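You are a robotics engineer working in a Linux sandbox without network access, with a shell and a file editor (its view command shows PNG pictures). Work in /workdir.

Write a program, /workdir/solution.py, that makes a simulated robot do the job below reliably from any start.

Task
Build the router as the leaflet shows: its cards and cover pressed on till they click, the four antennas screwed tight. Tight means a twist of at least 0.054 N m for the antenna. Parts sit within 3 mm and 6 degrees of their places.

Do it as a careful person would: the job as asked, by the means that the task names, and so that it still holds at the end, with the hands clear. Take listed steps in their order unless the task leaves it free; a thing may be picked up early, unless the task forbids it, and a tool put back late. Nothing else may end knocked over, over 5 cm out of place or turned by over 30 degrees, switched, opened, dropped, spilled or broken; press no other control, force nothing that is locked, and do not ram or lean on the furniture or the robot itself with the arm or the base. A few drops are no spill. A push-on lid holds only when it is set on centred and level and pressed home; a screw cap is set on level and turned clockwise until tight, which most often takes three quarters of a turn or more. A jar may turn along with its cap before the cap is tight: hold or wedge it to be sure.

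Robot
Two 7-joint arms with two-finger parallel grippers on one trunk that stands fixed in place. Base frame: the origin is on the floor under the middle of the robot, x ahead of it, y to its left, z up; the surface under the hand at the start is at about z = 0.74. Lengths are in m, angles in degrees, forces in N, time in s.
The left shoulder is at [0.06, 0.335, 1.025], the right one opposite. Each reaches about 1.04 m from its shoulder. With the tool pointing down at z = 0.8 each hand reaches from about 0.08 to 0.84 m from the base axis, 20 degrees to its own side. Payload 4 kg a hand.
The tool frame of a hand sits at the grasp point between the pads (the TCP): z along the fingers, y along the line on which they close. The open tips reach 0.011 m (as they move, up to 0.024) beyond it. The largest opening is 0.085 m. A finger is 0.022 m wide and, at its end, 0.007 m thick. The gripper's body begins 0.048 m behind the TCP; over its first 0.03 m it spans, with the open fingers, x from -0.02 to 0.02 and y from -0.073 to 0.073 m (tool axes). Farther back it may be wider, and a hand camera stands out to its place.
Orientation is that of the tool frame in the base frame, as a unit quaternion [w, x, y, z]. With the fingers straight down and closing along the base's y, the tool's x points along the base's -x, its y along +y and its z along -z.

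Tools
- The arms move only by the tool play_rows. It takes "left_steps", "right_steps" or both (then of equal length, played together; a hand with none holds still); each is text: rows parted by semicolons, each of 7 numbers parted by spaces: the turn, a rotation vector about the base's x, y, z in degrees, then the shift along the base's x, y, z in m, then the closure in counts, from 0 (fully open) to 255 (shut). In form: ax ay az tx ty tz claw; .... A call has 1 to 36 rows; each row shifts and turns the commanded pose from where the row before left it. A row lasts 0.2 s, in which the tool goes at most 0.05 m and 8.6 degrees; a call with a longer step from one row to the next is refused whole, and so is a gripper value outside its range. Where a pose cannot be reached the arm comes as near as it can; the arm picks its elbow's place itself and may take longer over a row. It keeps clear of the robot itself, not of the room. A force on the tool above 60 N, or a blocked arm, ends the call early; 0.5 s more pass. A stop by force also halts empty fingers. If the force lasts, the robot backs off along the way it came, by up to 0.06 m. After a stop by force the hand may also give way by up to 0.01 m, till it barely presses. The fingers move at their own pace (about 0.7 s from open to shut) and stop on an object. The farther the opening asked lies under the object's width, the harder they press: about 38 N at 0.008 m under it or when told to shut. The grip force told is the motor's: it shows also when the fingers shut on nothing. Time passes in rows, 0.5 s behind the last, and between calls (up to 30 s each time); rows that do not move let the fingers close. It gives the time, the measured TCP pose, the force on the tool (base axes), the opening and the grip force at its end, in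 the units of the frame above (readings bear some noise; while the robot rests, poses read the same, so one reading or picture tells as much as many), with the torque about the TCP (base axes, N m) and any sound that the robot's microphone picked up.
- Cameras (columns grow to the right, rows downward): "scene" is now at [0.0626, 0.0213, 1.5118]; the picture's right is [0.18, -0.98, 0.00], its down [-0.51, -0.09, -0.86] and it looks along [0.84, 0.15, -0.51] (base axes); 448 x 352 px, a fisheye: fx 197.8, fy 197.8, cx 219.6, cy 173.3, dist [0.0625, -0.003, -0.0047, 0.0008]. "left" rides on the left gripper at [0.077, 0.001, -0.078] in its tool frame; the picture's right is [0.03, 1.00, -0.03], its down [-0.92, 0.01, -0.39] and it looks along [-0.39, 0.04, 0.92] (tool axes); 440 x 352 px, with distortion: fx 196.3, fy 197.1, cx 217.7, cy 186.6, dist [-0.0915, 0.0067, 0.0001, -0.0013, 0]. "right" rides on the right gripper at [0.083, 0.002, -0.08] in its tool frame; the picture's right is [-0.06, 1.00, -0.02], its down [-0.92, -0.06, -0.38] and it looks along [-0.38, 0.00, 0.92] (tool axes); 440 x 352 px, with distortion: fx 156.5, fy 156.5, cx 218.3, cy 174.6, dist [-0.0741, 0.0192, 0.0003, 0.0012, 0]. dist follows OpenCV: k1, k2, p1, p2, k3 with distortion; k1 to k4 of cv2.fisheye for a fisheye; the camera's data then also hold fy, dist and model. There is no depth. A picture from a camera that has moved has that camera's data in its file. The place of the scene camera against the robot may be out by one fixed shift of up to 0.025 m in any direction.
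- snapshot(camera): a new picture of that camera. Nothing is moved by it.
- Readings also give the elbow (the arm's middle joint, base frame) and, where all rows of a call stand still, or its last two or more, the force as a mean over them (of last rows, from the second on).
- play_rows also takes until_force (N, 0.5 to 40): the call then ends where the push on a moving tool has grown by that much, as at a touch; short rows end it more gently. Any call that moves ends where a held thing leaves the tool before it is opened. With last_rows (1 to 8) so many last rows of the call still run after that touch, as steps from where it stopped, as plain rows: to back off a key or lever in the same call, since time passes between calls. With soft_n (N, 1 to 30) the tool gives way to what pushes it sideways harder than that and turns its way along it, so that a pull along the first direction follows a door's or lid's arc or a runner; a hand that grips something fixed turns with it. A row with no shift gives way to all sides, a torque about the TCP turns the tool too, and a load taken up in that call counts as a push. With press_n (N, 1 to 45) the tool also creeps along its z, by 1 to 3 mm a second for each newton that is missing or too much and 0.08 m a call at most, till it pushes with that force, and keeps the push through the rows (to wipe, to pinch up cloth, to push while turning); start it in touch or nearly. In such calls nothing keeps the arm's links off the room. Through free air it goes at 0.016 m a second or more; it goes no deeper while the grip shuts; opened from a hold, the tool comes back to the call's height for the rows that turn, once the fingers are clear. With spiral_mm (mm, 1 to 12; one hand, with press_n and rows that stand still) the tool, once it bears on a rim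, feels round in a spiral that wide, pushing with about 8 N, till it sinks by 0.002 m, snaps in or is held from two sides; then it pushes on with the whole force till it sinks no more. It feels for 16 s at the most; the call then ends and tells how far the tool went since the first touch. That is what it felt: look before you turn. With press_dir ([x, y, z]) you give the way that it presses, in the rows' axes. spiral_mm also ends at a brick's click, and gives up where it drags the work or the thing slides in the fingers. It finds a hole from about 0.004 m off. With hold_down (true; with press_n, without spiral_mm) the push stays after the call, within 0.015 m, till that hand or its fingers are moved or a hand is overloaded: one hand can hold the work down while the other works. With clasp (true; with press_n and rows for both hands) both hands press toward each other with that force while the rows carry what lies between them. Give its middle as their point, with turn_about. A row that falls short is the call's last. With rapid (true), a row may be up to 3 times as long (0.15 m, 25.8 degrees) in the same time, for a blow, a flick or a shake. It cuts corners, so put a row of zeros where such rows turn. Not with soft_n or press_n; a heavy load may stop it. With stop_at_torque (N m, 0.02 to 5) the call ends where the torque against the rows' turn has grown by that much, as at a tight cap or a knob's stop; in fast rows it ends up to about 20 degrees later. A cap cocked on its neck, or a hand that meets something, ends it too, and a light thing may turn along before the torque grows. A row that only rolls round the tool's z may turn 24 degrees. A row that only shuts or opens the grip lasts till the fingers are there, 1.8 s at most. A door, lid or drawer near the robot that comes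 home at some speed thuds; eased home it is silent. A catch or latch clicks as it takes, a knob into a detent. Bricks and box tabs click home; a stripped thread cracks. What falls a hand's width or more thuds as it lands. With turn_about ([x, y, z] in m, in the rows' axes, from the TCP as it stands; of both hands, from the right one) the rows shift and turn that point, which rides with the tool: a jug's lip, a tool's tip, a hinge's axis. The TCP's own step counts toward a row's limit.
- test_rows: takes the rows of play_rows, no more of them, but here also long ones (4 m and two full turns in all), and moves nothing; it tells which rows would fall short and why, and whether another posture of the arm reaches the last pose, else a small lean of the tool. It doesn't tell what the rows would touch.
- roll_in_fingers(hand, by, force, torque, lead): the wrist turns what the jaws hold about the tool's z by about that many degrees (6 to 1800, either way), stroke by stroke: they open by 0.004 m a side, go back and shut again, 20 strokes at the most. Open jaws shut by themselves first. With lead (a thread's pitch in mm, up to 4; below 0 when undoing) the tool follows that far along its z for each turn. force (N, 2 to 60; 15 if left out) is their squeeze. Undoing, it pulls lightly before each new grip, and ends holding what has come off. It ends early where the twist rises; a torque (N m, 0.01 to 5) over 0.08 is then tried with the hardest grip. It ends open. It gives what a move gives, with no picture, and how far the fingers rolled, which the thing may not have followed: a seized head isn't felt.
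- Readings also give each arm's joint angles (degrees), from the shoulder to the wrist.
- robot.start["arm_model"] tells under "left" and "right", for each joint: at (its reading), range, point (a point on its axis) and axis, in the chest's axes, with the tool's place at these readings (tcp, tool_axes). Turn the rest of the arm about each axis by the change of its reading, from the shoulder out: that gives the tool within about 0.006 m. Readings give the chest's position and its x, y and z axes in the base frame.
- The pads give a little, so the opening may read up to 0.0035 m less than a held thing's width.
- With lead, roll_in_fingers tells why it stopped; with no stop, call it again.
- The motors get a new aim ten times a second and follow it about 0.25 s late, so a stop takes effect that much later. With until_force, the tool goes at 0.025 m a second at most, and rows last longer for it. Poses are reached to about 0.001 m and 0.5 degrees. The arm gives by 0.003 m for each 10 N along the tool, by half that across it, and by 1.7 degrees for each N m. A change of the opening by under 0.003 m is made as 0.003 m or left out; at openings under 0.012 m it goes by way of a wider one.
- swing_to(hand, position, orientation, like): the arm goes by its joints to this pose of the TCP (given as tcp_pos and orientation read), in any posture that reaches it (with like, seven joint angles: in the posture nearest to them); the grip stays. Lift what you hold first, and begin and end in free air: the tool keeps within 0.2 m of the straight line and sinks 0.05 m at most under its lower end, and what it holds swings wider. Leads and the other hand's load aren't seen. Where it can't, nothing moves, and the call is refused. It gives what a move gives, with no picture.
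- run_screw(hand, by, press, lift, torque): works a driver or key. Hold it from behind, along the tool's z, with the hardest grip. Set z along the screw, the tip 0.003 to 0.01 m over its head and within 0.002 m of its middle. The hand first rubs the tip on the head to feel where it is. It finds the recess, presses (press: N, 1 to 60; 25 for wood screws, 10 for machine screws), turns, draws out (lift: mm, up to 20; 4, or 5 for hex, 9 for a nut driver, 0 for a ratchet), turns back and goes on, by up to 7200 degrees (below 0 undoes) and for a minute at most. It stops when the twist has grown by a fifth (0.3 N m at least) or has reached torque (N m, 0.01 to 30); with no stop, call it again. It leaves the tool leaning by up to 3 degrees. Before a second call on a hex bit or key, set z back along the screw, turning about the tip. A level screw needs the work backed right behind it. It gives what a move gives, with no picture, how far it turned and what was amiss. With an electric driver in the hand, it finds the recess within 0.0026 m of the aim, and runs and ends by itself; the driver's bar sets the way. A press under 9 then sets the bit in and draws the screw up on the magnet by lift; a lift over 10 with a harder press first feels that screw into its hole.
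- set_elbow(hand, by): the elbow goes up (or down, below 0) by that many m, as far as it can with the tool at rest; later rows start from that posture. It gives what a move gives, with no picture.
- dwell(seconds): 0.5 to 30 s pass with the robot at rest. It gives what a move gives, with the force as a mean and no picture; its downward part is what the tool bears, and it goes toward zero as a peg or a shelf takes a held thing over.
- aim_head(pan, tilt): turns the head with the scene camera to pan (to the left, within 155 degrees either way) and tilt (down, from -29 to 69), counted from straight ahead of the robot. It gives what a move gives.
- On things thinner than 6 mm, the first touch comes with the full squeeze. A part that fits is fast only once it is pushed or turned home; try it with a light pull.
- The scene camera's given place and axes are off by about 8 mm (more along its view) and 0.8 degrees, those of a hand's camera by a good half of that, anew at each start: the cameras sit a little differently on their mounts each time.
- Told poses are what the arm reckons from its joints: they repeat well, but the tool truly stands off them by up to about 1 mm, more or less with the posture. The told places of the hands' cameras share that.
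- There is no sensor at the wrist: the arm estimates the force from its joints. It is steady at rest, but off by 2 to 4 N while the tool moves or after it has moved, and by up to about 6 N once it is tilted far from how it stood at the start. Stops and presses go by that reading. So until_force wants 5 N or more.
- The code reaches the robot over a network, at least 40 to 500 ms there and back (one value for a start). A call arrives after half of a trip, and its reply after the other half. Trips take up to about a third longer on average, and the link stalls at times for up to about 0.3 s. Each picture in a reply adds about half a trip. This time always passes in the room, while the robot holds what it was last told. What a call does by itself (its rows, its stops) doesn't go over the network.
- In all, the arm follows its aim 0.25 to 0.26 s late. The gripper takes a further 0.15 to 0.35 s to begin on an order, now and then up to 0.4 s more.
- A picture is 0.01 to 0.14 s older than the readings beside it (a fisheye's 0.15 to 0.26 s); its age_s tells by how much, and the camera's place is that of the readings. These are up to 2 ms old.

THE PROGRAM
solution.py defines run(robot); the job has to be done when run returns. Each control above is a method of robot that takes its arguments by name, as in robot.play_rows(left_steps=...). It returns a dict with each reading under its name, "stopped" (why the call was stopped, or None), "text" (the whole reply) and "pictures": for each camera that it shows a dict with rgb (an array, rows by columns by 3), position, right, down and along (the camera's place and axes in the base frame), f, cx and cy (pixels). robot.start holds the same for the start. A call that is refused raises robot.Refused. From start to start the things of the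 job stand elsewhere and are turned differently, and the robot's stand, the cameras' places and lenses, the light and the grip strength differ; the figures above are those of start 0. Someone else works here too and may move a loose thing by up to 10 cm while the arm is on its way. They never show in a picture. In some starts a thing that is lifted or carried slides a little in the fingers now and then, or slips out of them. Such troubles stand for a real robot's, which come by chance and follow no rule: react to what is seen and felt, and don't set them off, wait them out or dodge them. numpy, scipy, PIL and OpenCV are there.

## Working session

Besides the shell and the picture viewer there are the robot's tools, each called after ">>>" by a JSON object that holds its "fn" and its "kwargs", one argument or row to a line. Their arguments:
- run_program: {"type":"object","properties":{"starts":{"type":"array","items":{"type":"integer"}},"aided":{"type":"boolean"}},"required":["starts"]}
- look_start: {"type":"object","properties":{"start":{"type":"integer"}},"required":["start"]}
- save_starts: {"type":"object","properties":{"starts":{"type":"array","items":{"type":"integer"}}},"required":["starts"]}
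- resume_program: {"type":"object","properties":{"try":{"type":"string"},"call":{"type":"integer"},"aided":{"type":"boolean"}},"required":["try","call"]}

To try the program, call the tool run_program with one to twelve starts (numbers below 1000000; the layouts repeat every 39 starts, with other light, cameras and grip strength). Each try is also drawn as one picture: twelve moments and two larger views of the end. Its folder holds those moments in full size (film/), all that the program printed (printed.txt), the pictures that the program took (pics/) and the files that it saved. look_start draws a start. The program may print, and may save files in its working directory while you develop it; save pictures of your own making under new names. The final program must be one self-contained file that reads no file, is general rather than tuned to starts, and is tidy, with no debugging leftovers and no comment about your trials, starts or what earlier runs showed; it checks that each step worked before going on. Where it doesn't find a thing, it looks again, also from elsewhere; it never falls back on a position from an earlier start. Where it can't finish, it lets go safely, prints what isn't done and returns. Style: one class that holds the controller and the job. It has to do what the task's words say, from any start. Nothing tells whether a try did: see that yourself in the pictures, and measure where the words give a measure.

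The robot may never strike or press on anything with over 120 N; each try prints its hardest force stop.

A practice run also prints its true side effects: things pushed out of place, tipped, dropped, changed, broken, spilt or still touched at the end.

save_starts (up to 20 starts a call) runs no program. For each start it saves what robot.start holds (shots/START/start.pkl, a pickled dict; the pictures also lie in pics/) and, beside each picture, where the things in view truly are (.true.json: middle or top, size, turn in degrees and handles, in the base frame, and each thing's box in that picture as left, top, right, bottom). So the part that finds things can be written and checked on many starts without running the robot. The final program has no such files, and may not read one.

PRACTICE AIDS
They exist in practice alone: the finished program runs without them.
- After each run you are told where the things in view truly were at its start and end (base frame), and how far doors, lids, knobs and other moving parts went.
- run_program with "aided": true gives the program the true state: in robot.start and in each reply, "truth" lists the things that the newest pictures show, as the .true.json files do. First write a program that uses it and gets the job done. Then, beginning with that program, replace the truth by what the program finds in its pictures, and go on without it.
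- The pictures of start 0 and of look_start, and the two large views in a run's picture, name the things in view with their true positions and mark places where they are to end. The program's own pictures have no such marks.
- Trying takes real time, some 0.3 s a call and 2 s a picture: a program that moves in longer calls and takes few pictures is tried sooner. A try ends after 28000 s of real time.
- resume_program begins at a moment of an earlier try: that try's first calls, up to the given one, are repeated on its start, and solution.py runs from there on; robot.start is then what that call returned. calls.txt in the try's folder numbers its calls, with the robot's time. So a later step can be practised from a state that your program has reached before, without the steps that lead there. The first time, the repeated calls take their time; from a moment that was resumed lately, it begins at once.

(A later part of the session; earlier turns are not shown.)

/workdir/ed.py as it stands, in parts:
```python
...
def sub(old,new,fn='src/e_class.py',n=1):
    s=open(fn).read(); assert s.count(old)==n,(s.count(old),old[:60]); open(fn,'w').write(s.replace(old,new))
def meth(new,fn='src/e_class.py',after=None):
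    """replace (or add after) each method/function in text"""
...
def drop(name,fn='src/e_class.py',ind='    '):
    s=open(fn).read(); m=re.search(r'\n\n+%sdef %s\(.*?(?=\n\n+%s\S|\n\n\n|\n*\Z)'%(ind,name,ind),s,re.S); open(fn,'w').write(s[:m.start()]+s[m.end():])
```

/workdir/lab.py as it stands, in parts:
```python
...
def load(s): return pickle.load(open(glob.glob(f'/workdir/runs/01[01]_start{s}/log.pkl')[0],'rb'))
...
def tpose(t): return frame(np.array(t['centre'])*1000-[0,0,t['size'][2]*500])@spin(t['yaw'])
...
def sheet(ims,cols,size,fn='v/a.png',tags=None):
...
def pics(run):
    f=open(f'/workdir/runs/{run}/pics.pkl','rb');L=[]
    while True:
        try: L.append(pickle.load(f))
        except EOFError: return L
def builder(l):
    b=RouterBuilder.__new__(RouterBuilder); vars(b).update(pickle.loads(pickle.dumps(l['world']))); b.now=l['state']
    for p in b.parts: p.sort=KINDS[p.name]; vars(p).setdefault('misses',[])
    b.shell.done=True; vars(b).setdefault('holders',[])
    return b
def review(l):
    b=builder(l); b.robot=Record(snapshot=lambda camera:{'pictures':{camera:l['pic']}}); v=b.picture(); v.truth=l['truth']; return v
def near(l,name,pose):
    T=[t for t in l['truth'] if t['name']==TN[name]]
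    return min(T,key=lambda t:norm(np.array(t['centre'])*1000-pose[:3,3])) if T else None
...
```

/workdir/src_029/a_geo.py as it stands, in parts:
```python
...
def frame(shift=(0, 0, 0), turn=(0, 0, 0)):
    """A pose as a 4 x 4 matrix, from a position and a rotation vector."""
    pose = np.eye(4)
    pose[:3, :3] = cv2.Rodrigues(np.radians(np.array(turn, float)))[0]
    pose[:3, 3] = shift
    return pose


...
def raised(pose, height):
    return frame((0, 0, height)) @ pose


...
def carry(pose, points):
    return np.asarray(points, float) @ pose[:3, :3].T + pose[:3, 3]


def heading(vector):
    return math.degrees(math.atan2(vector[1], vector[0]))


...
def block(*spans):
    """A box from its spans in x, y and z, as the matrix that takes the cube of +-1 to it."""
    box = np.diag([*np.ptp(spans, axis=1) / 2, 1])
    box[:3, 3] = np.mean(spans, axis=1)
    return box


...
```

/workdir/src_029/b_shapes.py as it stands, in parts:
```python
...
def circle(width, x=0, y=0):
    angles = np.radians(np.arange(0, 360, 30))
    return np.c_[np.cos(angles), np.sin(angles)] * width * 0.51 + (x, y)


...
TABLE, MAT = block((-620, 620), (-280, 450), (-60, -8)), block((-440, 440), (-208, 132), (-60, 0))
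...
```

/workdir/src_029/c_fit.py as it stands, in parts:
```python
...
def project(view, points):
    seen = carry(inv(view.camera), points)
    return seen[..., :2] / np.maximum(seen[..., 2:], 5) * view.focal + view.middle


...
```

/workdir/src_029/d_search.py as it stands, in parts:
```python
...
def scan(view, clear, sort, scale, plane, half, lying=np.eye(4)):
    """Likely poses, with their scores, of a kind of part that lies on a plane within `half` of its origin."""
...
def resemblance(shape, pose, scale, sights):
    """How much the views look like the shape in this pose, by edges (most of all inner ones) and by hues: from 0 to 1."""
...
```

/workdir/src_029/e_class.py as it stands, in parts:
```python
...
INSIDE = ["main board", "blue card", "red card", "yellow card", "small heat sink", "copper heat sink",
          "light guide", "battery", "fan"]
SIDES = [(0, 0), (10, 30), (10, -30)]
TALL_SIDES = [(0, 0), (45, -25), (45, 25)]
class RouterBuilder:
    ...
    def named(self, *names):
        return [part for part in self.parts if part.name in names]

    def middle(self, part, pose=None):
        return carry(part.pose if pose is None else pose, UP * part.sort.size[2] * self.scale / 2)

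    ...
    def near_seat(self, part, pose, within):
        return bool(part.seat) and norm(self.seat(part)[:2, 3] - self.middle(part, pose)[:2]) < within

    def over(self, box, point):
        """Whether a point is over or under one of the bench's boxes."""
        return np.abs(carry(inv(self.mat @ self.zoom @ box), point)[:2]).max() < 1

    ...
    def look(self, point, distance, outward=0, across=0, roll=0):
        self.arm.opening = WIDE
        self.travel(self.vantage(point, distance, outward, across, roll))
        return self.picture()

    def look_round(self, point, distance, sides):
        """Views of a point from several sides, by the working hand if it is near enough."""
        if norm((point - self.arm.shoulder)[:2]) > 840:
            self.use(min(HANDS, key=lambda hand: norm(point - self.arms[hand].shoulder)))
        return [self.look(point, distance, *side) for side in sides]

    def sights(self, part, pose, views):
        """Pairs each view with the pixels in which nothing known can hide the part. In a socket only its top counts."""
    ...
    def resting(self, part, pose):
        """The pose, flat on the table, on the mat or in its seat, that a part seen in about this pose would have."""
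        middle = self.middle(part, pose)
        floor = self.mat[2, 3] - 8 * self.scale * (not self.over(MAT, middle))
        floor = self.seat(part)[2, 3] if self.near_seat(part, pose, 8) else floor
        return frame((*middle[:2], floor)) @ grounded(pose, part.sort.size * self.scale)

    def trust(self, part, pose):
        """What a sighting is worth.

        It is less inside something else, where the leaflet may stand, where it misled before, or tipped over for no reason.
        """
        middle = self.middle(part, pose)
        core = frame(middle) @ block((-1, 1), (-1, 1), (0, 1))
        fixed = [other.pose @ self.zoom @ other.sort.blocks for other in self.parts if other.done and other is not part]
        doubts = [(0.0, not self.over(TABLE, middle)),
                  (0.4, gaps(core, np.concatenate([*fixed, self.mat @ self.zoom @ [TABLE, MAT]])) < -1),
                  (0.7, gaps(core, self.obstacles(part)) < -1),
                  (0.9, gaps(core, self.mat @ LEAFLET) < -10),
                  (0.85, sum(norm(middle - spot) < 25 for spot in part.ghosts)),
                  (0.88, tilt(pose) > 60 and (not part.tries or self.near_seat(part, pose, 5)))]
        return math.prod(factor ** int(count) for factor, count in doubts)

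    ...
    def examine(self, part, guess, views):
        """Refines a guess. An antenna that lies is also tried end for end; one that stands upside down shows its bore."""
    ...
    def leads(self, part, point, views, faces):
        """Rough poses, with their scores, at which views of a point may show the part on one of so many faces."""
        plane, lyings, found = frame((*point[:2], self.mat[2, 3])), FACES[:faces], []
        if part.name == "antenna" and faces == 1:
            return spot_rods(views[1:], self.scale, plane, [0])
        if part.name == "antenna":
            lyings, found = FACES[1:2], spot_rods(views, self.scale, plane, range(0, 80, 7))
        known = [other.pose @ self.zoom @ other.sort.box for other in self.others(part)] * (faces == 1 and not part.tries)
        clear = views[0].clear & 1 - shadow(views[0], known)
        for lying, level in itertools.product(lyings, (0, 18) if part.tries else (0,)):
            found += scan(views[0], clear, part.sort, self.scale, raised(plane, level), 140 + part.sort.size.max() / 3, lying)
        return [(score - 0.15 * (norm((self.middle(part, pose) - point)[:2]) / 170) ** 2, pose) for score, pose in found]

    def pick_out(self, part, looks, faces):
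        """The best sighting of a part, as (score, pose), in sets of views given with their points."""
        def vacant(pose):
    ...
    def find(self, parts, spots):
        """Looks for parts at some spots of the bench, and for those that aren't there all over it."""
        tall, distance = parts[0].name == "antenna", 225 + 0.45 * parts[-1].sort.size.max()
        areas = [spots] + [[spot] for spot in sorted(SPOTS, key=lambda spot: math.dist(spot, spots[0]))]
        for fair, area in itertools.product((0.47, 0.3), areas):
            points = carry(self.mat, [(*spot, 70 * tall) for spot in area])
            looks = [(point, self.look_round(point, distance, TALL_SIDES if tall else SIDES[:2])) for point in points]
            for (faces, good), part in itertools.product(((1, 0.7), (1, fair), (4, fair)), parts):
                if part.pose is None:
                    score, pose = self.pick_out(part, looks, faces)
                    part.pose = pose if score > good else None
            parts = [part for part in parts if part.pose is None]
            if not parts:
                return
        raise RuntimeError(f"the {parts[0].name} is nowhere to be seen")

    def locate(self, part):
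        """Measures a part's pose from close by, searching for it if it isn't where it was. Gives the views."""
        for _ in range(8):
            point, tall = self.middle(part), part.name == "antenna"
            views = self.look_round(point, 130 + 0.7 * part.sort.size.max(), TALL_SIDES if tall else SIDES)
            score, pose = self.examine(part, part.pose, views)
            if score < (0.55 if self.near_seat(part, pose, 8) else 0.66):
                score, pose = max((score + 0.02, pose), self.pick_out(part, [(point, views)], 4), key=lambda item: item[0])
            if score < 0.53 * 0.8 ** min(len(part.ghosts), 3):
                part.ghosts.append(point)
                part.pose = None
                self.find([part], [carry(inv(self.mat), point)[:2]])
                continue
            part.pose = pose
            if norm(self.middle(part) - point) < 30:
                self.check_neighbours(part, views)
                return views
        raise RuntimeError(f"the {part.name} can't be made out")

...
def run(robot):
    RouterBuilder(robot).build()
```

View /workdir/v/a.png

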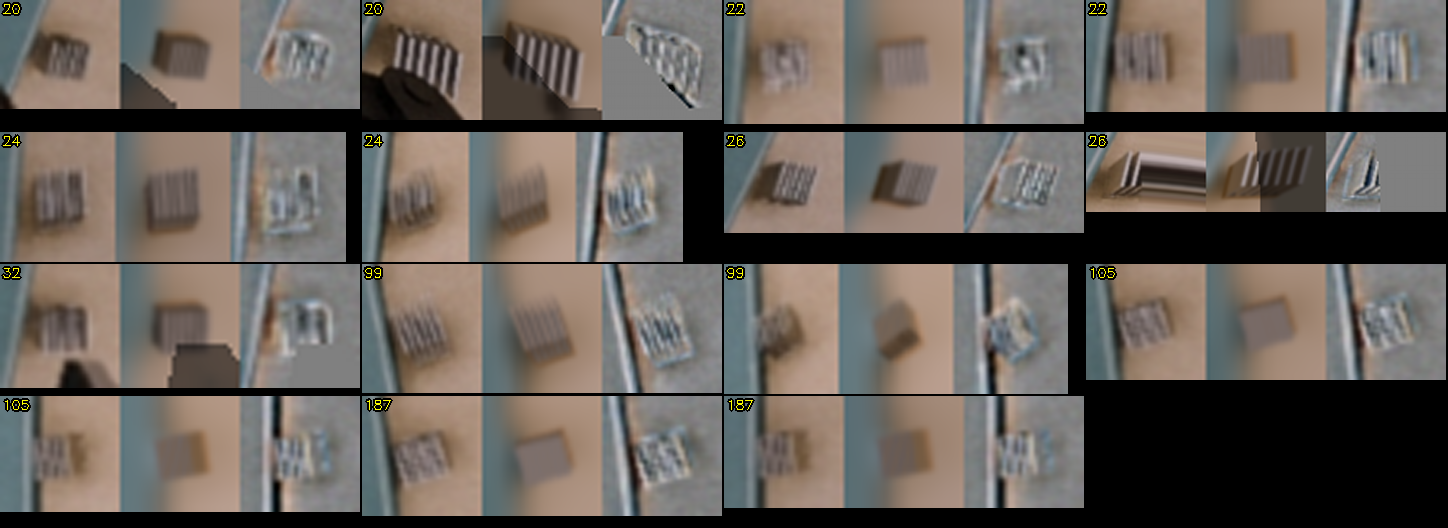

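```bash
cd /workdir && grep -n "def resting" -A 9 src/e_class.py; grep -n "^TABLE\|^MAT\|^LEAFLET\|^SPOTS\|^RAILS\|^UNSEEN\|^HOLDER" -A1 src/*.py; cat ed.py; cat > t71.py <<'E'
from lab import *
L=pics('029_start21')
ims=[];tags=[]
for n,pt in ((34,(445,-185,745)),(35,(445,-185,745)),(131,(441,-426,745)),(133,(441,-426,745)),(174,(0,0,0)),(176,(0,0,0))):
    b=builder(L[n]); v=review(L[n]); im=np.clip(v.rgb/np.percentile(v.rgb,98)*240,0,255).astype(np.uint8).copy()
    if not any(pt): pt=b.middle([p for p in b.named('small heat sink') if p.seat][0])
    print(carry(inv(b.mat),np.array(pt,float)))
    cv2.circle(im,tuple(project(v,np.array(pt,float)).astype(int).tolist()),16,(255,0,255),1)
    ims.append(im);tags.append(n)
sheet(ims,3,(400,320),'v/a.png',tags)
E
python t71.py
```

```text
287:    def resting(self, part, pose):
288-        """The pose, flat on the table, on the mat or in its seat, that a part seen in about this pose would have."""
289-        middle = self.middle(part, pose)
290-        floor = self.mat[2, 3] - 8 * self.scale * (not self.over(MAT, middle))
291-        floor = self.seat(part)[2, 3] if self.near_seat(part, pose, 8) else floor
292-        return frame((*middle[:2], floor)) @ grounded(pose, part.sort.size * self.scale)
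293-
294-    def trust(self, part, pose):
295-        """What a sighting is worth.
296-
src/b_shapes.py:183:TABLE, MAT = block((-620, 620), (-280, 450), (-60, -8)), block((-440, 440), (-208, 132), (-60, 0))
src/b_shapes.py:184:RAILS = [block((x - 4, x + 4), (-176, -107), (0, 10)) for x in (232, 341)]
src/b_shapes.py:185:HOLDER = block((-10, 10), (-10, 10), (0, 14))
src/b_shapes.py:186:LEAFLET = frame((0, 125, 0), (55, 0, 0)) @ block((-330, 330), (0, 320), (-200, 0))
src/b_shapes.py:187:UNSEEN = block((-560, -150), (-210, 170), (0, 145))
src/b_shapes.py:188:SPOTS = [*itertools.product(range(-510, 511, 170), (-130, 100)), (-400, 310), (400, 310)]
src/b_shapes.py-189-FACES = [np.eye(4), nod(90), frame(turn=(90, 0, 0)), DOWN]
import re,sys
def sub(old,new,fn='src/e_class.py',n=1):
    s=open(fn).read(); assert s.count(old)==n,(s.count(old),old[:60]); open(fn,'w').write(s.replace(old,new))
def meth(new,fn='src/e_class.py',after=None):
    """replace (or add after) each method/function in text"""
    s=open(fn).read(); new=new.strip('\n'); ind=re.match(' *',new).group()
    for part in re.split(r'\n\n+(?=%sdef )'%ind,new):
        name=re.match(r' *def (\w+)',part).group(1)
        def find(name): return re.search(r'^%sdef %s\(.*?(?=\n\n+%s\S|\n\n\n|\n*\Z)'%(ind,name,ind),s,re.S|re.M)
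        m=find(name)
        if m: s=s[:m.start()]+part+s[m.end():]
        else: m=find(after); s=s[:m.end()]+('\n\n' if ind else '\n\n\n')+part+s[m.end():]
        after=name
    open(fn,'w').write(s)
def drop(name,fn='src/e_class.py',ind='    '):
    s=open(fn).read(); m=re.search(r'\n\n+%sdef %s\(.*?(?=\n\n+%s\S|\n\n\n|\n*\Z)'%(ind,name,ind),s,re.S); open(fn,'w').write(s[:m.start()]+s[m.end():])
[ 292.94 -231.42    0.01]
[ 292.94 -231.42    0.01]
[ 532.32 -259.62   -0.02]
[ 532.32 -259.62   -0.02]
[ 583.44 -239.92   -0.56]
[ 583.44 -239.92   -0.56]
```

View /workdir/v/a.png

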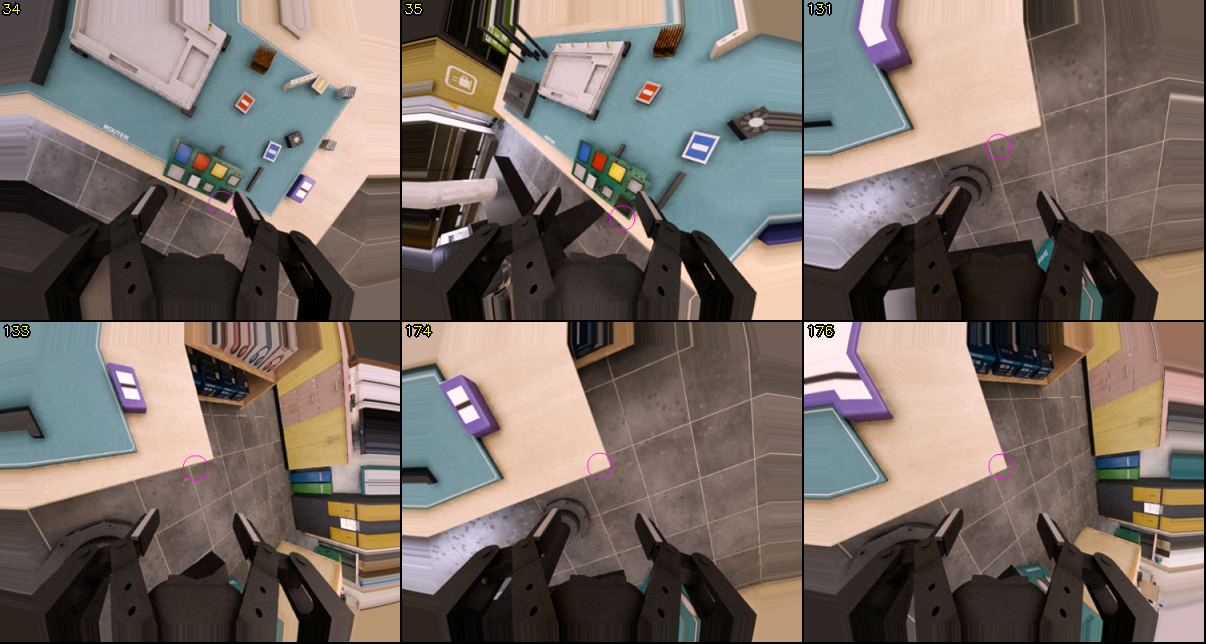

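```bash
cd /workdir && cat > t72.py <<'E'
# replay of the first survey pass for the inside parts
from lab import *
from multiprocessing import Pool
def one(run):
    f=open(f'/workdir/runs/{run}/pics.pkl','rb');L=[pickle.load(f) for _ in range(45)]
    n=[i for i,l in enumerate(L) if l['world']['hand']=='right' and builder(l).named('cover')[0].pose is not None][0]
    b=builder(L[n]); views=[review(l) for l in L[n:n+10]]
    pts=carry(b.mat,[(*s,0) for s in [(240, 90), (400, 90), (400, -110), (240, -110), (50, -150)]])
    looks=[(p,views[2*i:2*i+2]) for i,p in enumerate(pts)]
    TT={'truth':[t for l in L[n:n+10] for t in l['truth']]}
    out=[];ys=[]
    for (faces,good),part in itertools.product(((1,0.7),(1,0.47),(4,0.47)),b.named(*INSIDE)):
        if part.pose is None:
            sc,po=b.pick_out(part,looks,faces); part.pose=po if sc>good else None; part.sc=sc
    for part in b.named(*INSIDE):
        if part.pose is None: out.append('MISS %s %.2f'%(part.name[:5],part.sc)); continue
        T=tpose(near(TT,part.name,part.pose)); e=norm((T-part.pose)[:3,3]); q=carry(inv(b.mat),T[:3,3])/b.scale; ys.append(q[1])
        if e>3 or part.sc<0.62: out.append('%s %.2f e%.0f %s'%(part.name[:5],part.sc,e,'T' if q[2]<-4 else ''))
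    return run[4:].replace('start',''),out,min(ys)
runs=[r.split('/')[-1] for r in sorted(glob.glob('/workdir/runs/02[679]_start*'))]
with Pool(os.cpu_count()) as P: R=P.map(one,runs,1)
print(' | '.join('%s: %s'%(r,', '.join(o)) for r,o,_ in R if o)); print(len(R),sorted(round(r[2]) for r in R)[:6])
E
nproc; time timeout 570 python t72.py
```

```text
2
real	9m30.018s
user	0m0.250s
sys	0m0.070s
```

```bash
cd /workdir && pkill -f t72.py; (time python t72.py) > t72_old.txt 2>&1; python - <<'E'
from ed import *
sub('''        for lying, level in itertools.product(lyings, (0, 18) if part.tries else (0,)):
            found += scan(views[0], clear, part.sort, self.scale, raised(plane, level), 140 + part.sort.size.max() / 3, lying)
''','''        for lying, level in itertools.product(lyings, (0, 18) if part.tries else (0,)):
            for score, pose in scan(views[0], clear, part.sort, self.scale, raised(plane, level), 140 + part.sort.size.max() / 3, lying):
                sight = self.middle(part, pose) - views[0].camera[:3, 3]
                lower = 0 if level else min((self.resting(part, pose) - pose)[2, 3], 0)
                found.append((score, frame(sight * lower / sight[2]) @ pose))
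''')
sub('''        It is less inside something else, where the leaflet may stand, where it misled before, or tipped over for no reason.
''','''        It is less at the table's rim, inside something else, where the leaflet may stand, where it misled before,
        or tipped over for no reason.
''')
sub('''        doubts = [(0.0, not self.over(TABLE, middle)),
''','''        doubts = [(0.0, not self.over(TABLE, middle)),
                  (0.75, not self.over(INLAND, middle)),
''')
sub('''RAILS = [''','''INLAND = block((-570, 570), (-228, 400), (-60, -8))
RAILS = [''','src/b_shapes.py')
E
(time python t72.py) > t72_new.txt 2>&1; cat t72_old.txt t72_new.txt
```

```text
Still running in the background as job /tmp/bash_jobs.1000/5e59974e6f30 (pid 11755).
```

```bash
cd /workdir && cat t72_old.txt t72_new.txt
```

```text
119: yello 0.60 e8 , fan 0.92 e3  | 120: batte 0.94 e3 , yello 0.61 e6  | 122: small 0.58 e1  | 84: main  0.84 e4  | 85: MISS small 0.21 | 91: small 0.62 e4  | 95: small 0.60 e1 , small 0.58 e1  | 121: yello 0.60 e2 T | 123: main  0.79 e4  | 124: small 0.57 e4 , small 0.52 e2 T | 125: MISS small 0.43 | 129: small 0.59 e2  | 85: small 0.68 e3 T, small 0.55 e6  | 159: batte 0.92 e4 , yello 0.62 e6  | 163: small 0.51 e5 , MISS small 0.46 | 21: small 0.59 e2 , MISS small 0.00 | 22: small 0.56 e1 
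34 [-230, -229, -228, -226, -225, -224]

real	14m10.422s
user	27m53.333s
sys	0m2.269s
```

```bash
cd /workdir && cat t72_new.txt
```

```text
119: yello 0.59 e8 , fan 0.92 e3  | 120: batte 0.93 e3  | 122: small 0.58 e1  | 84: main  0.84 e4  | 85: MISS small 0.24 | 91: small 0.62 e4  | 95: small 0.60 e1 , small 0.58 e1  | 121: yello 0.60 e2 T | 123: main  0.79 e4  | 124: small 0.59 e4 , small 0.53 e2 T | 125: MISS small 0.42 | 129: small 0.59 e2  | 131: small 0.60 e3 T | 85: small 0.55 e7  | 159: batte 0.92 e4 , yello 0.62 e6  | 163: small 0.55 e2 , MISS small 0.44 | 21: small 0.59 e2 , MISS small 0.00 | 22: small 0.56 e1 
34 [-230, -229, -228, -226, -225, -224]

real	13m49.201s
user	27m9.994s
sys	0m2.170s
```

```bash
cd /workdir && sed -i 's/INLAND = block((-570, 570), (-228, 400)/INLAND = block((-570, 570), (-236, 400)/' src/b_shapes.py && cat > t73.py <<'E'
from lab import *
from multiprocessing import Pool
def one(run):
    f=open(f'/workdir/runs/{run}/pics.pkl','rb');L=[pickle.load(f) for _ in range(45)]
    n=[i for i,l in enumerate(L) if l['world']['hand']=='right' and builder(l).named('cover')[0].pose is not None][0]
    b=builder(L[44]); views=[review(l) for l in L[n:n+10]]
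    b=builder(L[n+10])
    pts=carry(b.mat,[(*s,0) for s in [(240, 90), (400, 90), (400, -110), (240, -110), (50, -150)]])
    looks=[(p,views[2*i:2*i+2]) for i,p in enumerate(pts)]
    TT={'truth':[t for l in L[n:n+10] for t in l['truth']]}
    for p in b.named('small heat sink'): p.pose=None
    out=[run]
    leads=[(*lead,i,vs) for i,(pt,vs) in enumerate(looks) for lead in b.leads(p,pt,vs,1)]
    for s,g,i,vs in sorted(leads,key=lambda l:-l[0]*b.trust(p,l[1])**0.3)[:9]:
        T=tpose(near(TT,p.name,g)); sc,po=b.examine(p,g,vs)
        out.append('  look%d lead %.2f err %s T%s yaw %.0f -> %.2f err %s  attruth %.2f'%(i,s,np.round((g-T)[:3,3]),np.round(carry(inv(b.mat),T[:3,3])),math.remainder(heading((inv(T)@g)[:,0]),180),sc,np.round((po-T)[:3,3]),resemblance(p.sort.shape,T,b.scale,b.sights(p,T,vs))))
    return '\n'.join(out)
with Pool(2) as P: print('\n'.join(P.map(one,['029_start21','029_start163','027_start125','026_start85'],1)))
E
python t73.py
```

```text
029_start21
  look1 lead 0.64 err [-1. -1. -1.] T[400. 121.   1.] yaw 2 -> 0.59 err [-1. -1. -1.]  attruth 0.55
  look2 lead 0.49 err [-3.  1. -0.] T[445.  18.  -7.] yaw 4 -> 0.44 err [-2.  0. -0.]  attruth 0.51
  look2 lead 0.32 err [-201.   16.    7.] T[445.  18.  -7.] yaw 84 -> 0.36 err [-203.    9.    7.]  attruth 0.51
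  look1 lead 0.31 err [-13.  19.  -1.] T[400. 121.   1.] yaw 2 -> 0.30 err [-12.  19.  -1.]  attruth 0.55
  look0 lead 0.30 err [ 39. 160.  -8.] T[400. 121.   1.] yaw -28 -> 0.16 err [ 48. 161.  -8.]  attruth 0.76
  look1 lead 0.28 err [ 3. -0. -0.] T[445.  18.  -7.] yaw 4 -> 0.44 err [ 0.  0. -0.]  attruth 0.42
  look2 lead 0.28 err [-256.   89.   -0.] T[445.  18.  -7.] yaw 84 -> 0.14 err [-258.   91.   -0.]  attruth 0.51
  look1 lead 0.27 err [-32. -10.  -1.] T[400. 121.   1.] yaw -18 -> 0.31 err [-31. -14.  -1.]  attruth 0.55
  look4 lead 0.28 err [-302.  272.   -0.] T[445.  18.  -7.] yaw 84 -> 0.18 err [-302.  272.   -0.]  attruth 0.39
029_start163
  look1 lead 0.65 err [ 1. -0. -0.] T[327. 140.  -7.] yaw 1 -> 0.44 err [ 1.  0. -0.]  attruth 0.42
  look1 lead 0.52 err [ 2. -2. -4.] T[422. 118.  -3.] yaw 3 -> 0.55 err [ 1. -1. -2.]  attruth 0.54
  look0 lead 0.46 err [ 1.  0. -0.] T[327. 140.  -7.] yaw 1 -> 0.75 err [ 0. -0. -0.]  attruth 0.77
  look1 lead 0.29 err [-16.  30.   3.] T[422. 118.  -3.] yaw -27 -> 0.15 err [-15.  22.   3.]  attruth 0.54
  look4 lead 0.30 err [-407.  405.   -0.] T[327. 140.  -7.] yaw 31 -> 0.15 err [-409.  407.   -0.]  attruth 0.00
  look1 lead 0.27 err [14. -8. -0.] T[327. 140.  -7.] yaw 1 -> 0.47 err [ 1.  0. -0.]  attruth 0.42
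  look1 lead 0.26 err [-11.  -9.  -4.] T[422. 118.  -3.] yaw 3 -> 0.34 err [-10.  -3.  -4.]  attruth 0.54
  look2 lead 0.27 err [-369.   25.   -4.] T[422. 118.  -3.] yaw -27 -> 0.13 err [-373.   27.   -4.]  attruth 0.00
  look0 lead 0.25 err [ 17. -10.  -0.] T[327. 140.  -7.] yaw 1 -> 0.11 err [20. -7. -0.]  attruth 0.77
027_start125
  look1 lead 0.71 err [ 1.  1. -1.] T[302.  93.   1.] yaw 0 -> 0.77 err [ 0.  0. -1.]  attruth 0.76
  look0 lead 0.61 err [-2.  1. -0.] T[234. 163.  -7.] yaw 2 -> 0.42 err [-0. -1. -0.]  attruth 0.51
  look0 lead 0.57 err [-1.  1. -1.] T[302.  93.   1.] yaw 0 -> 0.66 err [-0.  1. -1.]  attruth 0.64
  look0 lead 0.40 err [ 3. 48. -0.] T[234. 163.  -7.] yaw 22 -> 0.11 err [ 6. 50. -0.]  attruth 0.51
  look0 lead 0.36 err [21. 55. -0.] T[234. 163.  -7.] yaw 22 -> 0.11 err [22. 57. -0.]  attruth 0.51
  look0 lead 0.35 err [-32.  41.  -0.] T[234. 163.  -7.] yaw -88 -> 0.23 err [-33.  47.   4.]  attruth 0.51
  look1 lead 0.35 err [13.  7. -1.] T[302.  93.   1.] yaw 0 -> 0.20 err [15.  8. -1.]  attruth 0.76
  look3 lead 0.34 err [-256.   72.   -1.] T[302.  93.   1.] yaw 80 -> 0.36 err [-257.   70.    7.]  attruth 0.00
  look2 lead 0.30 err [-110. -129.   -8.] T[302.  93.   1.] yaw 70 -> 0.31 err [-115. -129.   -8.]  attruth 0.37
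026_start85
  look0 lead 0.63 err [ 2.  2. -1.] T[327. 140.  -7.] yaw -89 -> 0.67 err [ 3.  0. -1.]  attruth 0.72
  look1 lead 0.58 err [ 1. -1. -1.] T[327. 140.  -7.] yaw 1 -> 0.68 err [ 3.  1. -1.]  attruth 0.70
  look1 lead 0.52 err [ 1. -4. -5.] T[422. 117.  -3.] yaw 73 -> 0.40 err [ 2.  1. -5.]  attruth 0.58
  look1 lead 0.29 err [-17.  30.   3.] T[422. 117.  -3.] yaw -27 -> 0.19 err [-16.  28.   3.]  attruth 0.58
  look1 lead 0.27 err [-8. 15.  3.] T[422. 117.  -3.] yaw -87 -> 0.35 err [ 3.  1. -5.]  attruth 0.58
  look4 lead 0.29 err [-402.  195.   -1.] T[327. 140.  -7.] yaw 31 -> 0.17 err [-401.  194.   -1.]  attruth 0.00
  look2 lead 0.26 err [-294.   19.    3.] T[422. 117.  -3.] yaw 63 -> 0.41 err [-301.   10.    3.]  attruth 0.22
  look0 lead 0.26 err [ 44. 201.  -1.] T[327. 140.  -7.] yaw 41 -> 0.46 err [ 45. 201.  -1.]  attruth 0.72
  look4 lead 0.25 err [-400.  168.   -1.] T[327. 140.  -7.] yaw 31 -> 0.20 err [-400.  170.   -1.]  attruth 0.00
```

```bash
cd /workdir && python - <<'E'
from ed import *
meth('''
    def look_closely(self, part, pose):
        return self.look_round(self.middle(part, pose), 130 + 0.7 * part.sort.size.max(), TALL_SIDES if part.name == "antenna" else SIDES)
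''',after='look_round')
sub('''            point, tall = self.middle(part), part.name == "antenna"
            views = self.look_round(point, 130 + 0.7 * part.sort.size.max(), TALL_SIDES if tall else SIDES)
''','''            point, views = self.middle(part), self.look_closely(part, part.pose)
''')
sub('''                    score, pose = self.pick_out(part, looks, faces)
                    part.pose = pose if score > good else None
''','''                    score, pose = self.pick_out(part, looks, faces)
                    if good == fair and not tall and 0.33 + faces / 40 < score < 0.7:
                        score, pose = self.examine(part, pose, self.look_closely(part, pose))
                    part.pose = pose if score > good else None
''')
sub('''        """Looks for parts at some spots of the bench, and for those that aren't there all over it."""''',
'''        """Looks for parts at some spots of the bench, then all over it. A doubtful sighting gets a closer look."""''')
E
grep -n "def look_closely" -B6 -A6 src/e_class.py; cat dev_log.py | head -80; cat mk.sh; cat chk.py
```

```text
269-    def look_round(self, point, distance, sides):
270-        """Views of a point from several sides, by the working hand if it is near enough."""
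271-        if norm((point - self.arm.shoulder)[:2]) > 840:
272-            self.use(min(HANDS, key=lambda hand: norm(point - self.arms[hand].shoulder)))
273-        return [self.look(point, distance, *side) for side in sides]
274-
275:    def look_closely(self, part, pose):
276-        return self.look_round(self.middle(part, pose), 130 + 0.7 * part.sort.size.max(), TALL_SIDES if part.name == "antenna" else SIDES)
277-
278-    def sights(self, part, pose, views):
279-        """Pairs each view with the pixels in which nothing known can hide the part. In a socket only its top counts."""
280-        whole = pose @ self.zoom @ part.sort.box
281-        boxes = [box for other in self.others(part) for box in other.pose @ self.zoom @ other.sort.blocks]

# ======== dev only
import pickle, time, os, traceback
np.set_printoptions(suppress=True, linewidth=250, precision=2)
TN={'shell':'router shell','main board':'main board','blue card':'blue radio card','red card':'red radio card','yellow card':'yellow radio card','small heat sink':'small heat sink','copper heat sink':'copper heat sink','fan':'cooling fan','light guide':'light guide','battery':'backup battery','cover':'router cover','antenna':'antenna'}
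class Spy:
    def __init__(s, robot):
        s.r=robot; s.start=robot.start; s.Refused=robot.Refused; s.n=0; s.np=0; s.truth=[]; s.t=0
        s.out=open('moves.txt','w',buffering=1); s.pics=open('pics.pkl','wb'); s.b=None; s.t0=time.time()
    def say(s,*a): print('[%d p%d t%.0f]'%(s.n,s.np,s.t),*a,file=s.out)
    def __getattr__(s,name):
        def f(**k):
            r=getattr(s.r,name)(**k); s.n+=1; s.t=r.get('time_s',s.t); b=s.b
            if name=='snapshot':
                s.truth=r.get('truth') or []
                pickle.dump(dict(cam=k['camera'],tag=str(s.np),pic=r['pictures'][k['camera']],truth=s.truth,state={k:v for k,v in b.now.items() if k not in('pictures','truth','arm_model')},world=s.world()),s.pics); s.pics.flush(); s.np+=1
            else:
                h=b.hand; opt={a:v for a,v in k.items() if 'steps' not in a and name!='swing_to'}
                ex={a:v for a,v in r.items() if not a.startswith(('left_','right_','chest','head','time_s','text','pictures','truth','stopped')) and 'joints allow' not in a and 'stops so' not in a}
                if opt or ex or r['stopped'] or name=='swing_to': s.say('   ',name[:5],h[0],opt,(r['stopped'] or '')[:90],ex,'F',r[h+'_ft_force'],'M',r[h+'_moment'],np.round(np.array(r[h+'_tcp_pos'])*1000,1),'w',r[h+'_gripper_width'],r[h+'_grip_force'])
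            return r
        return f
    def world(s): return {k:v for k,v in vars(s.b).items() if k not in('robot','now')}
def terr(b,part,pose):
    T=[t for t in b.robot.truth if t['name']==TN[part.name]]
    if pose is None or not T: return ''
    c=carry(pose,UP*part.sort.size[2]*b.scale/2); t=min(T,key=lambda t:norm(np.array(t['centre'])*1000-c))
    return 'err %s yaw %.1f tilt %.1f/%s'%((c-np.array(t['centre'])*1000).round(1),math.remainder(heading(pose[:,0])-t['yaw'],min(part.sort.repeat,90)),tilt(pose),t.get('tilt'))
def wrap(name,show):
    f=getattr(RouterBuilder,name,None)
    if f is None: return
    def g(b,*a,**k):
        pre=(b.load.part.pose if name=='check_load' else b.named(a[0].sort.base)[0].pose if name=='check_base' else None)
        r=f(b,*a,**k)
        try: b.robot.say(name,*show(b,r,pre,*a))
        except Exception: b.robot.say(name,'logfail',traceback.format_exc()[-200:])
        return r
    setattr(RouterBuilder,name,g)
def hshow(h): return '%s cost %.1f w %.0f open %.0f lean %.0f'%(h.hand,h.cost,h.grip.width,h.opening,(180-tilt(h.pose@h.grip.tool))*np.sign((h.pose@h.grip.tool)[2,0]+1e-3))
wrap('refine',lambda b,r,pre,p,g,v:(p.name,'%.2f'%r[0],len(v),r[1][:3,3].round(),terr(b,p,r[1])))
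wrap('pick_out',lambda b,r,pre,p,*a:(p.name,'%.2f'%r[0]))
wrap('calibrate',lambda b,r,pre,h,*a:(h,round(b.scale,4),twist(b.arm.mount),terr(b,b.shell,b.shell.pose)))
wrap('sits',lambda b,r,pre,p:(p.name,r,(inv(b.seat(p))@p.pose)[:3,3],round(tilt(p.pose),1),round(math.remainder(heading((inv(b.seat(p))@p.pose)[:,0]),p.sort.repeat),1)))
wrap('plan',lambda b,r,pre,p:(p.name,*((hshow(r.first),'->',hshow(r.last),'cramped'*int(r.cramped),r.seating) if r.cost<1e9 else ())))
wrap('height',lambda b,r,pre,p:('0 gone',) if r is None else (round((r-b.shell.pose[2,3])/b.scale,2),[t['yaw'] for t in b.robot.truth if t['name']=='antenna' and norm(np.array(t['centre'][:2])*1000-p.pose[:2,3])<9],terr(b,p,placed(p.pose,[*p.pose[:2,3],r]))))
wrap('lower',lambda b,r,pre,*a:(r,))
wrap('check_load',lambda b,r,pre,*a:(twist(inv(pre@b.load.tool)@b.pose()),r,'pre',terr(b,b.load.part,pre),'post',terr(b,b.load.part,b.load.part.pose)))
wrap('check_base',lambda b,r,pre,p,v:(twist(inv(pre)@b.named(p.sort.base)[0].pose)[[0,1,5]],terr(b,b.named(p.sort.base)[0],b.named(p.sort.base)[0].pose)))
wrap('line_up',lambda b,r,pre,g,*a:(step_between(g,b.pose()),))
wrap('feel',lambda b,r,pre,g,*a:(step_between(g,b.pose()),))
wrap('take',lambda b,r,pre,p,*a:(p.name,r,round(b.width(),1),np.round(b.now[b.hand+'_joint angles'])))
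wrap('press',lambda b,r,pre,p,f:(p.name,(b.clicked if p.sort.fixing=='click' else r<2.2 or p.name=='antenna'),'proud %.2f'%r,[t['yaw'] for t in b.robot.truth if 0]))
wrap('screw',lambda b,r,pre,p:(p.name,r))
wrap('strokes',lambda b,r,pre,p:(r[0],len(r[1]),round(180-tilt(r[1][0]))))
_inst=RouterBuilder.install
def _install(b,part):
    s=b.robot; s.say('=== install',part.name,'wall %.0f'%(time.time()-s.t0))
    pickle.dump(s.world(),open('state_%d.pkl'%s.n,'wb'))
    if part.name in STOP_AT: raise RuntimeError('dev stop')
    if not GO_ON: return _inst(b,part)
    try: _inst(b,part)
    except Exception:
        s.say('FAILED',traceback.format_exc()[-500:]); print(part.name,'FAILED',traceback.format_exc()[-70:].strip()); part.done=True
        if b.load: b.let_go(60,40)
RouterBuilder.install=_install
def resume(robot,fn):
    s=Spy(robot); b=s.b=RouterBuilder.__new__(RouterBuilder); vars(b).update(pickle.loads(fn) if isinstance(fn,bytes) else pickle.load(open(fn,'rb'))); b.robot=s
    for p in b.parts: p.sort=KINDS[p.name]; vars(p).setdefault('misses',[])
    b.shell.done=True; vars(b).setdefault('holders',[])
    b.now=robot.dwell(seconds=0.5)
    return b
def run(robot):
    s=Spy(robot); s.b=RouterBuilder(s)
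    try: s.b.build()
    except Exception: s.say('CRASH',traceback.format_exc()); print(traceback.format_exc()[-150:])
    print('wall %.0f sim %.0f pics %d'%(time.time()-s.t0,s.t,s.np))
STOP_AT=(); GO_ON=False
DROP=0; DROP_ONLY=None; EARLY=0.7; SKIP=()
_take=RouterBuilder.take
def _take2(b,part,hold,views):
#!/bin/bash
# mk.sh [extra python line or file]
cd /workdir; cat src/*.py dev_log.py > solution.py
if [ -f "$1" ]; then cat "$1" >> solution.py; else echo "$1" >> solution.py; fi
python -c "import solution"; python chk.py
# static check: argument counts of calls, unknown names and attributes, unused things
import ast,builtins,glob,inspect
src=''.join(open(f).read() for f in sorted(glob.glob('src/*.py'))); G={}; exec(src,G); T=ast.parse(src); C=G['RouterBuilder']
stored={n.attr for n in ast.walk(T) if isinstance(n,ast.Attribute) and isinstance(n.ctx,ast.Store)}
for n in ast.walk(T):
    if isinstance(n,ast.Attribute) and isinstance(n.value,ast.Name) and n.value.id=='self' and not hasattr(C,n.attr) and n.attr not in stored: print('unknown self.',n.attr,n.lineno)
    if isinstance(n,ast.Call) and not any(isinstance(a,ast.Starred) for a in n.args):
        f=None;k=0
        if isinstance(n.func,ast.Name): f=G.get(n.func.id)
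        elif isinstance(n.func,ast.Attribute) and isinstance(n.func.value,ast.Name) and n.func.value.id=='self': f=getattr(C,n.func.attr,None);k=not isinstance(C.__dict__.get(n.func.attr),staticmethod)
        if inspect.isfunction(f):
            try: inspect.signature(f).bind(*[0]*(len(n.args)+k),**{w.arg:0 for w in n.keywords if w.arg})
            except TypeError as e: print('call',ast.unparse(n.func),n.lineno,e)
for f in [n for top in T.body for n in ([top] if isinstance(top,ast.FunctionDef) else top.body if isinstance(top,ast.ClassDef) else []) if isinstance(n,ast.FunctionDef)]:
    loc={n.id for n in ast.walk(f) if isinstance(n,ast.Name) and isinstance(n.ctx,ast.Store)}|{n.arg for n in ast.walk(f) if isinstance(n,ast.arg)}|{n.name for n in ast.walk(f) if isinstance(n,(ast.FunctionDef,ast.ExceptHandler)) and n is not f and n.name}
    use={n.id for n in ast.walk(f) if isinstance(n,ast.Name) and isinstance(n.ctx,ast.Load)}
    for x in use-loc-set(G)-set(dir(builtins)): print('undefined',x,f.name)
    for x in loc-use-{'_','self'}: print('unused local',x,f.name)
use={n.id for n in ast.walk(T) if isinstance(n,ast.Name) and isinstance(n.ctx,ast.Load)}|{n.attr for n in ast.walk(T) if isinstance(n,ast.Attribute) and isinstance(n.ctx,ast.Load)}
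un=[x for x in [*G,*vars(C),*stored] if x not in use and not x.startswith('__') and x!='run']
if un: print('unused',un)
```

```bash
cd /workdir && python - <<'E'
from ed import *
drop('look_closely')
meth('''
    def inspect(self, part, guess):
        """Looks from close by for a part in about this pose. Gives the best sighting's score and pose, and the views."""
        point = self.middle(part, guess)
        views = self.look_round(point, 130 + 0.7 * part.sort.size.max(), TALL_SIDES if part.name == "antenna" else SIDES)
        score, pose = self.examine(part, guess, views)
        if score < (0.55 if self.near_seat(part, pose, 8) else 0.66):
            score, pose = max((score + 0.02, pose), self.pick_out(part, [(point, views)], 4), key=lambda item: item[0])
        return score, pose, views
''',after='pick_out')
sub('''            point, views = self.middle(part), self.look_closely(part, part.pose)
            score, pose = self.examine(part, part.pose, views)
            if score < (0.55 if self.near_seat(part, pose, 8) else 0.66):
                score, pose = max((score + 0.02, pose), self.pick_out(part, [(point, views)], 4), key=lambda item: item[0])
''','''            point = self.middle(part)
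            score, pose, views = self.inspect(part, part.pose)
''')
sub("score, pose = self.examine(part, pose, self.look_closely(part, pose))","score, pose, _ = self.inspect(part, pose)")
E
grep -n "def inspect" -A48 src/e_class.py; bash mk.sh "STOP_AT=('main board',)"
```

```text
379:    def inspect(self, part, guess):
380-        """Looks from close by for a part in about this pose. Gives the best sighting's score and pose, and the views."""
381-        point = self.middle(part, guess)
382-        views = self.look_round(point, 130 + 0.7 * part.sort.size.max(), TALL_SIDES if part.name == "antenna" else SIDES)
383-        score, pose = self.examine(part, guess, views)
384-        if score < (0.55 if self.near_seat(part, pose, 8) else 0.66):
385-            score, pose = max((score + 0.02, pose), self.pick_out(part, [(point, views)], 4), key=lambda item: item[0])
386-        return score, pose, views
387-
388-    def find(self, parts, spots):
389-        """Looks for parts at some spots of the bench, then all over it. A doubtful sighting gets a closer look."""
390-        tall, distance = parts[0].name == "antenna", 225 + 0.45 * parts[-1].sort.size.max()
391-        areas = [spots] + [[spot] for spot in sorted(SPOTS, key=lambda spot: math.dist(spot, spots[0]))]
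392-        for fair, area in itertools.product((0.47, 0.3), areas):
393-            points = carry(self.mat, [(*spot, 70 * tall) for spot in area])
394-            looks = [(point, self.look_round(point, distance, TALL_SIDES if tall else SIDES[:2])) for point in points]
395-            for (faces, good), part in itertools.product(((1, 0.7), (1, fair), (4, fair)), parts):
396-                if part.pose is None:
397-                    score, pose = self.pick_out(part, looks, faces)
398-                    if good == fair and not tall and 0.33 + faces / 40 < score < 0.7:
399-                        score, pose, _ = self.inspect(part, pose)
400-                    part.pose = pose if score > good else None
401-            parts = [part for part in parts if part.pose is None]
402-            if not parts:
403-                return
404-        raise RuntimeError(f"the {parts[0].name} is nowhere to be seen")
405-
406-    def locate(self, part):
407-        """Measures a part's pose from close by, searching for it if it isn't where it was. Gives the views."""
408-        for _ in range(8):
409-            point = self.middle(part)
410-            score, pose, views = self.inspect(part, part.pose)
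411-            if score < 0.53 * 0.8 ** min(len(part.ghosts), 3):
412-                part.ghosts.append(point)
413-                part.pose = None
414-                self.find([part], [carry(inv(self.mat), point)[:2]])
415-                continue
416-            part.pose = pose
417-            if norm(self.middle(part) - point) < 30:
418-                self.check_neighbours(part, views)
419-                return views
420-        raise RuntimeError(f"the {part.name} can't be made out")
421-
422-    def check_neighbours(self, part, views):
423-        """Notes where the loose parts around a part are now, in case they have been moved."""
424-        for other in self.neighbours(part, 100):
425-            seen = [resemblance(other.sort.shape, other.pose, self.scale, [sight]) for sight in self.sights(other, other.pose, views)]
426-            if 0 < max(seen) < 0.4:
427-                score, pose = self.pick_out(other, [(self.middle(part), views)], 1)
```

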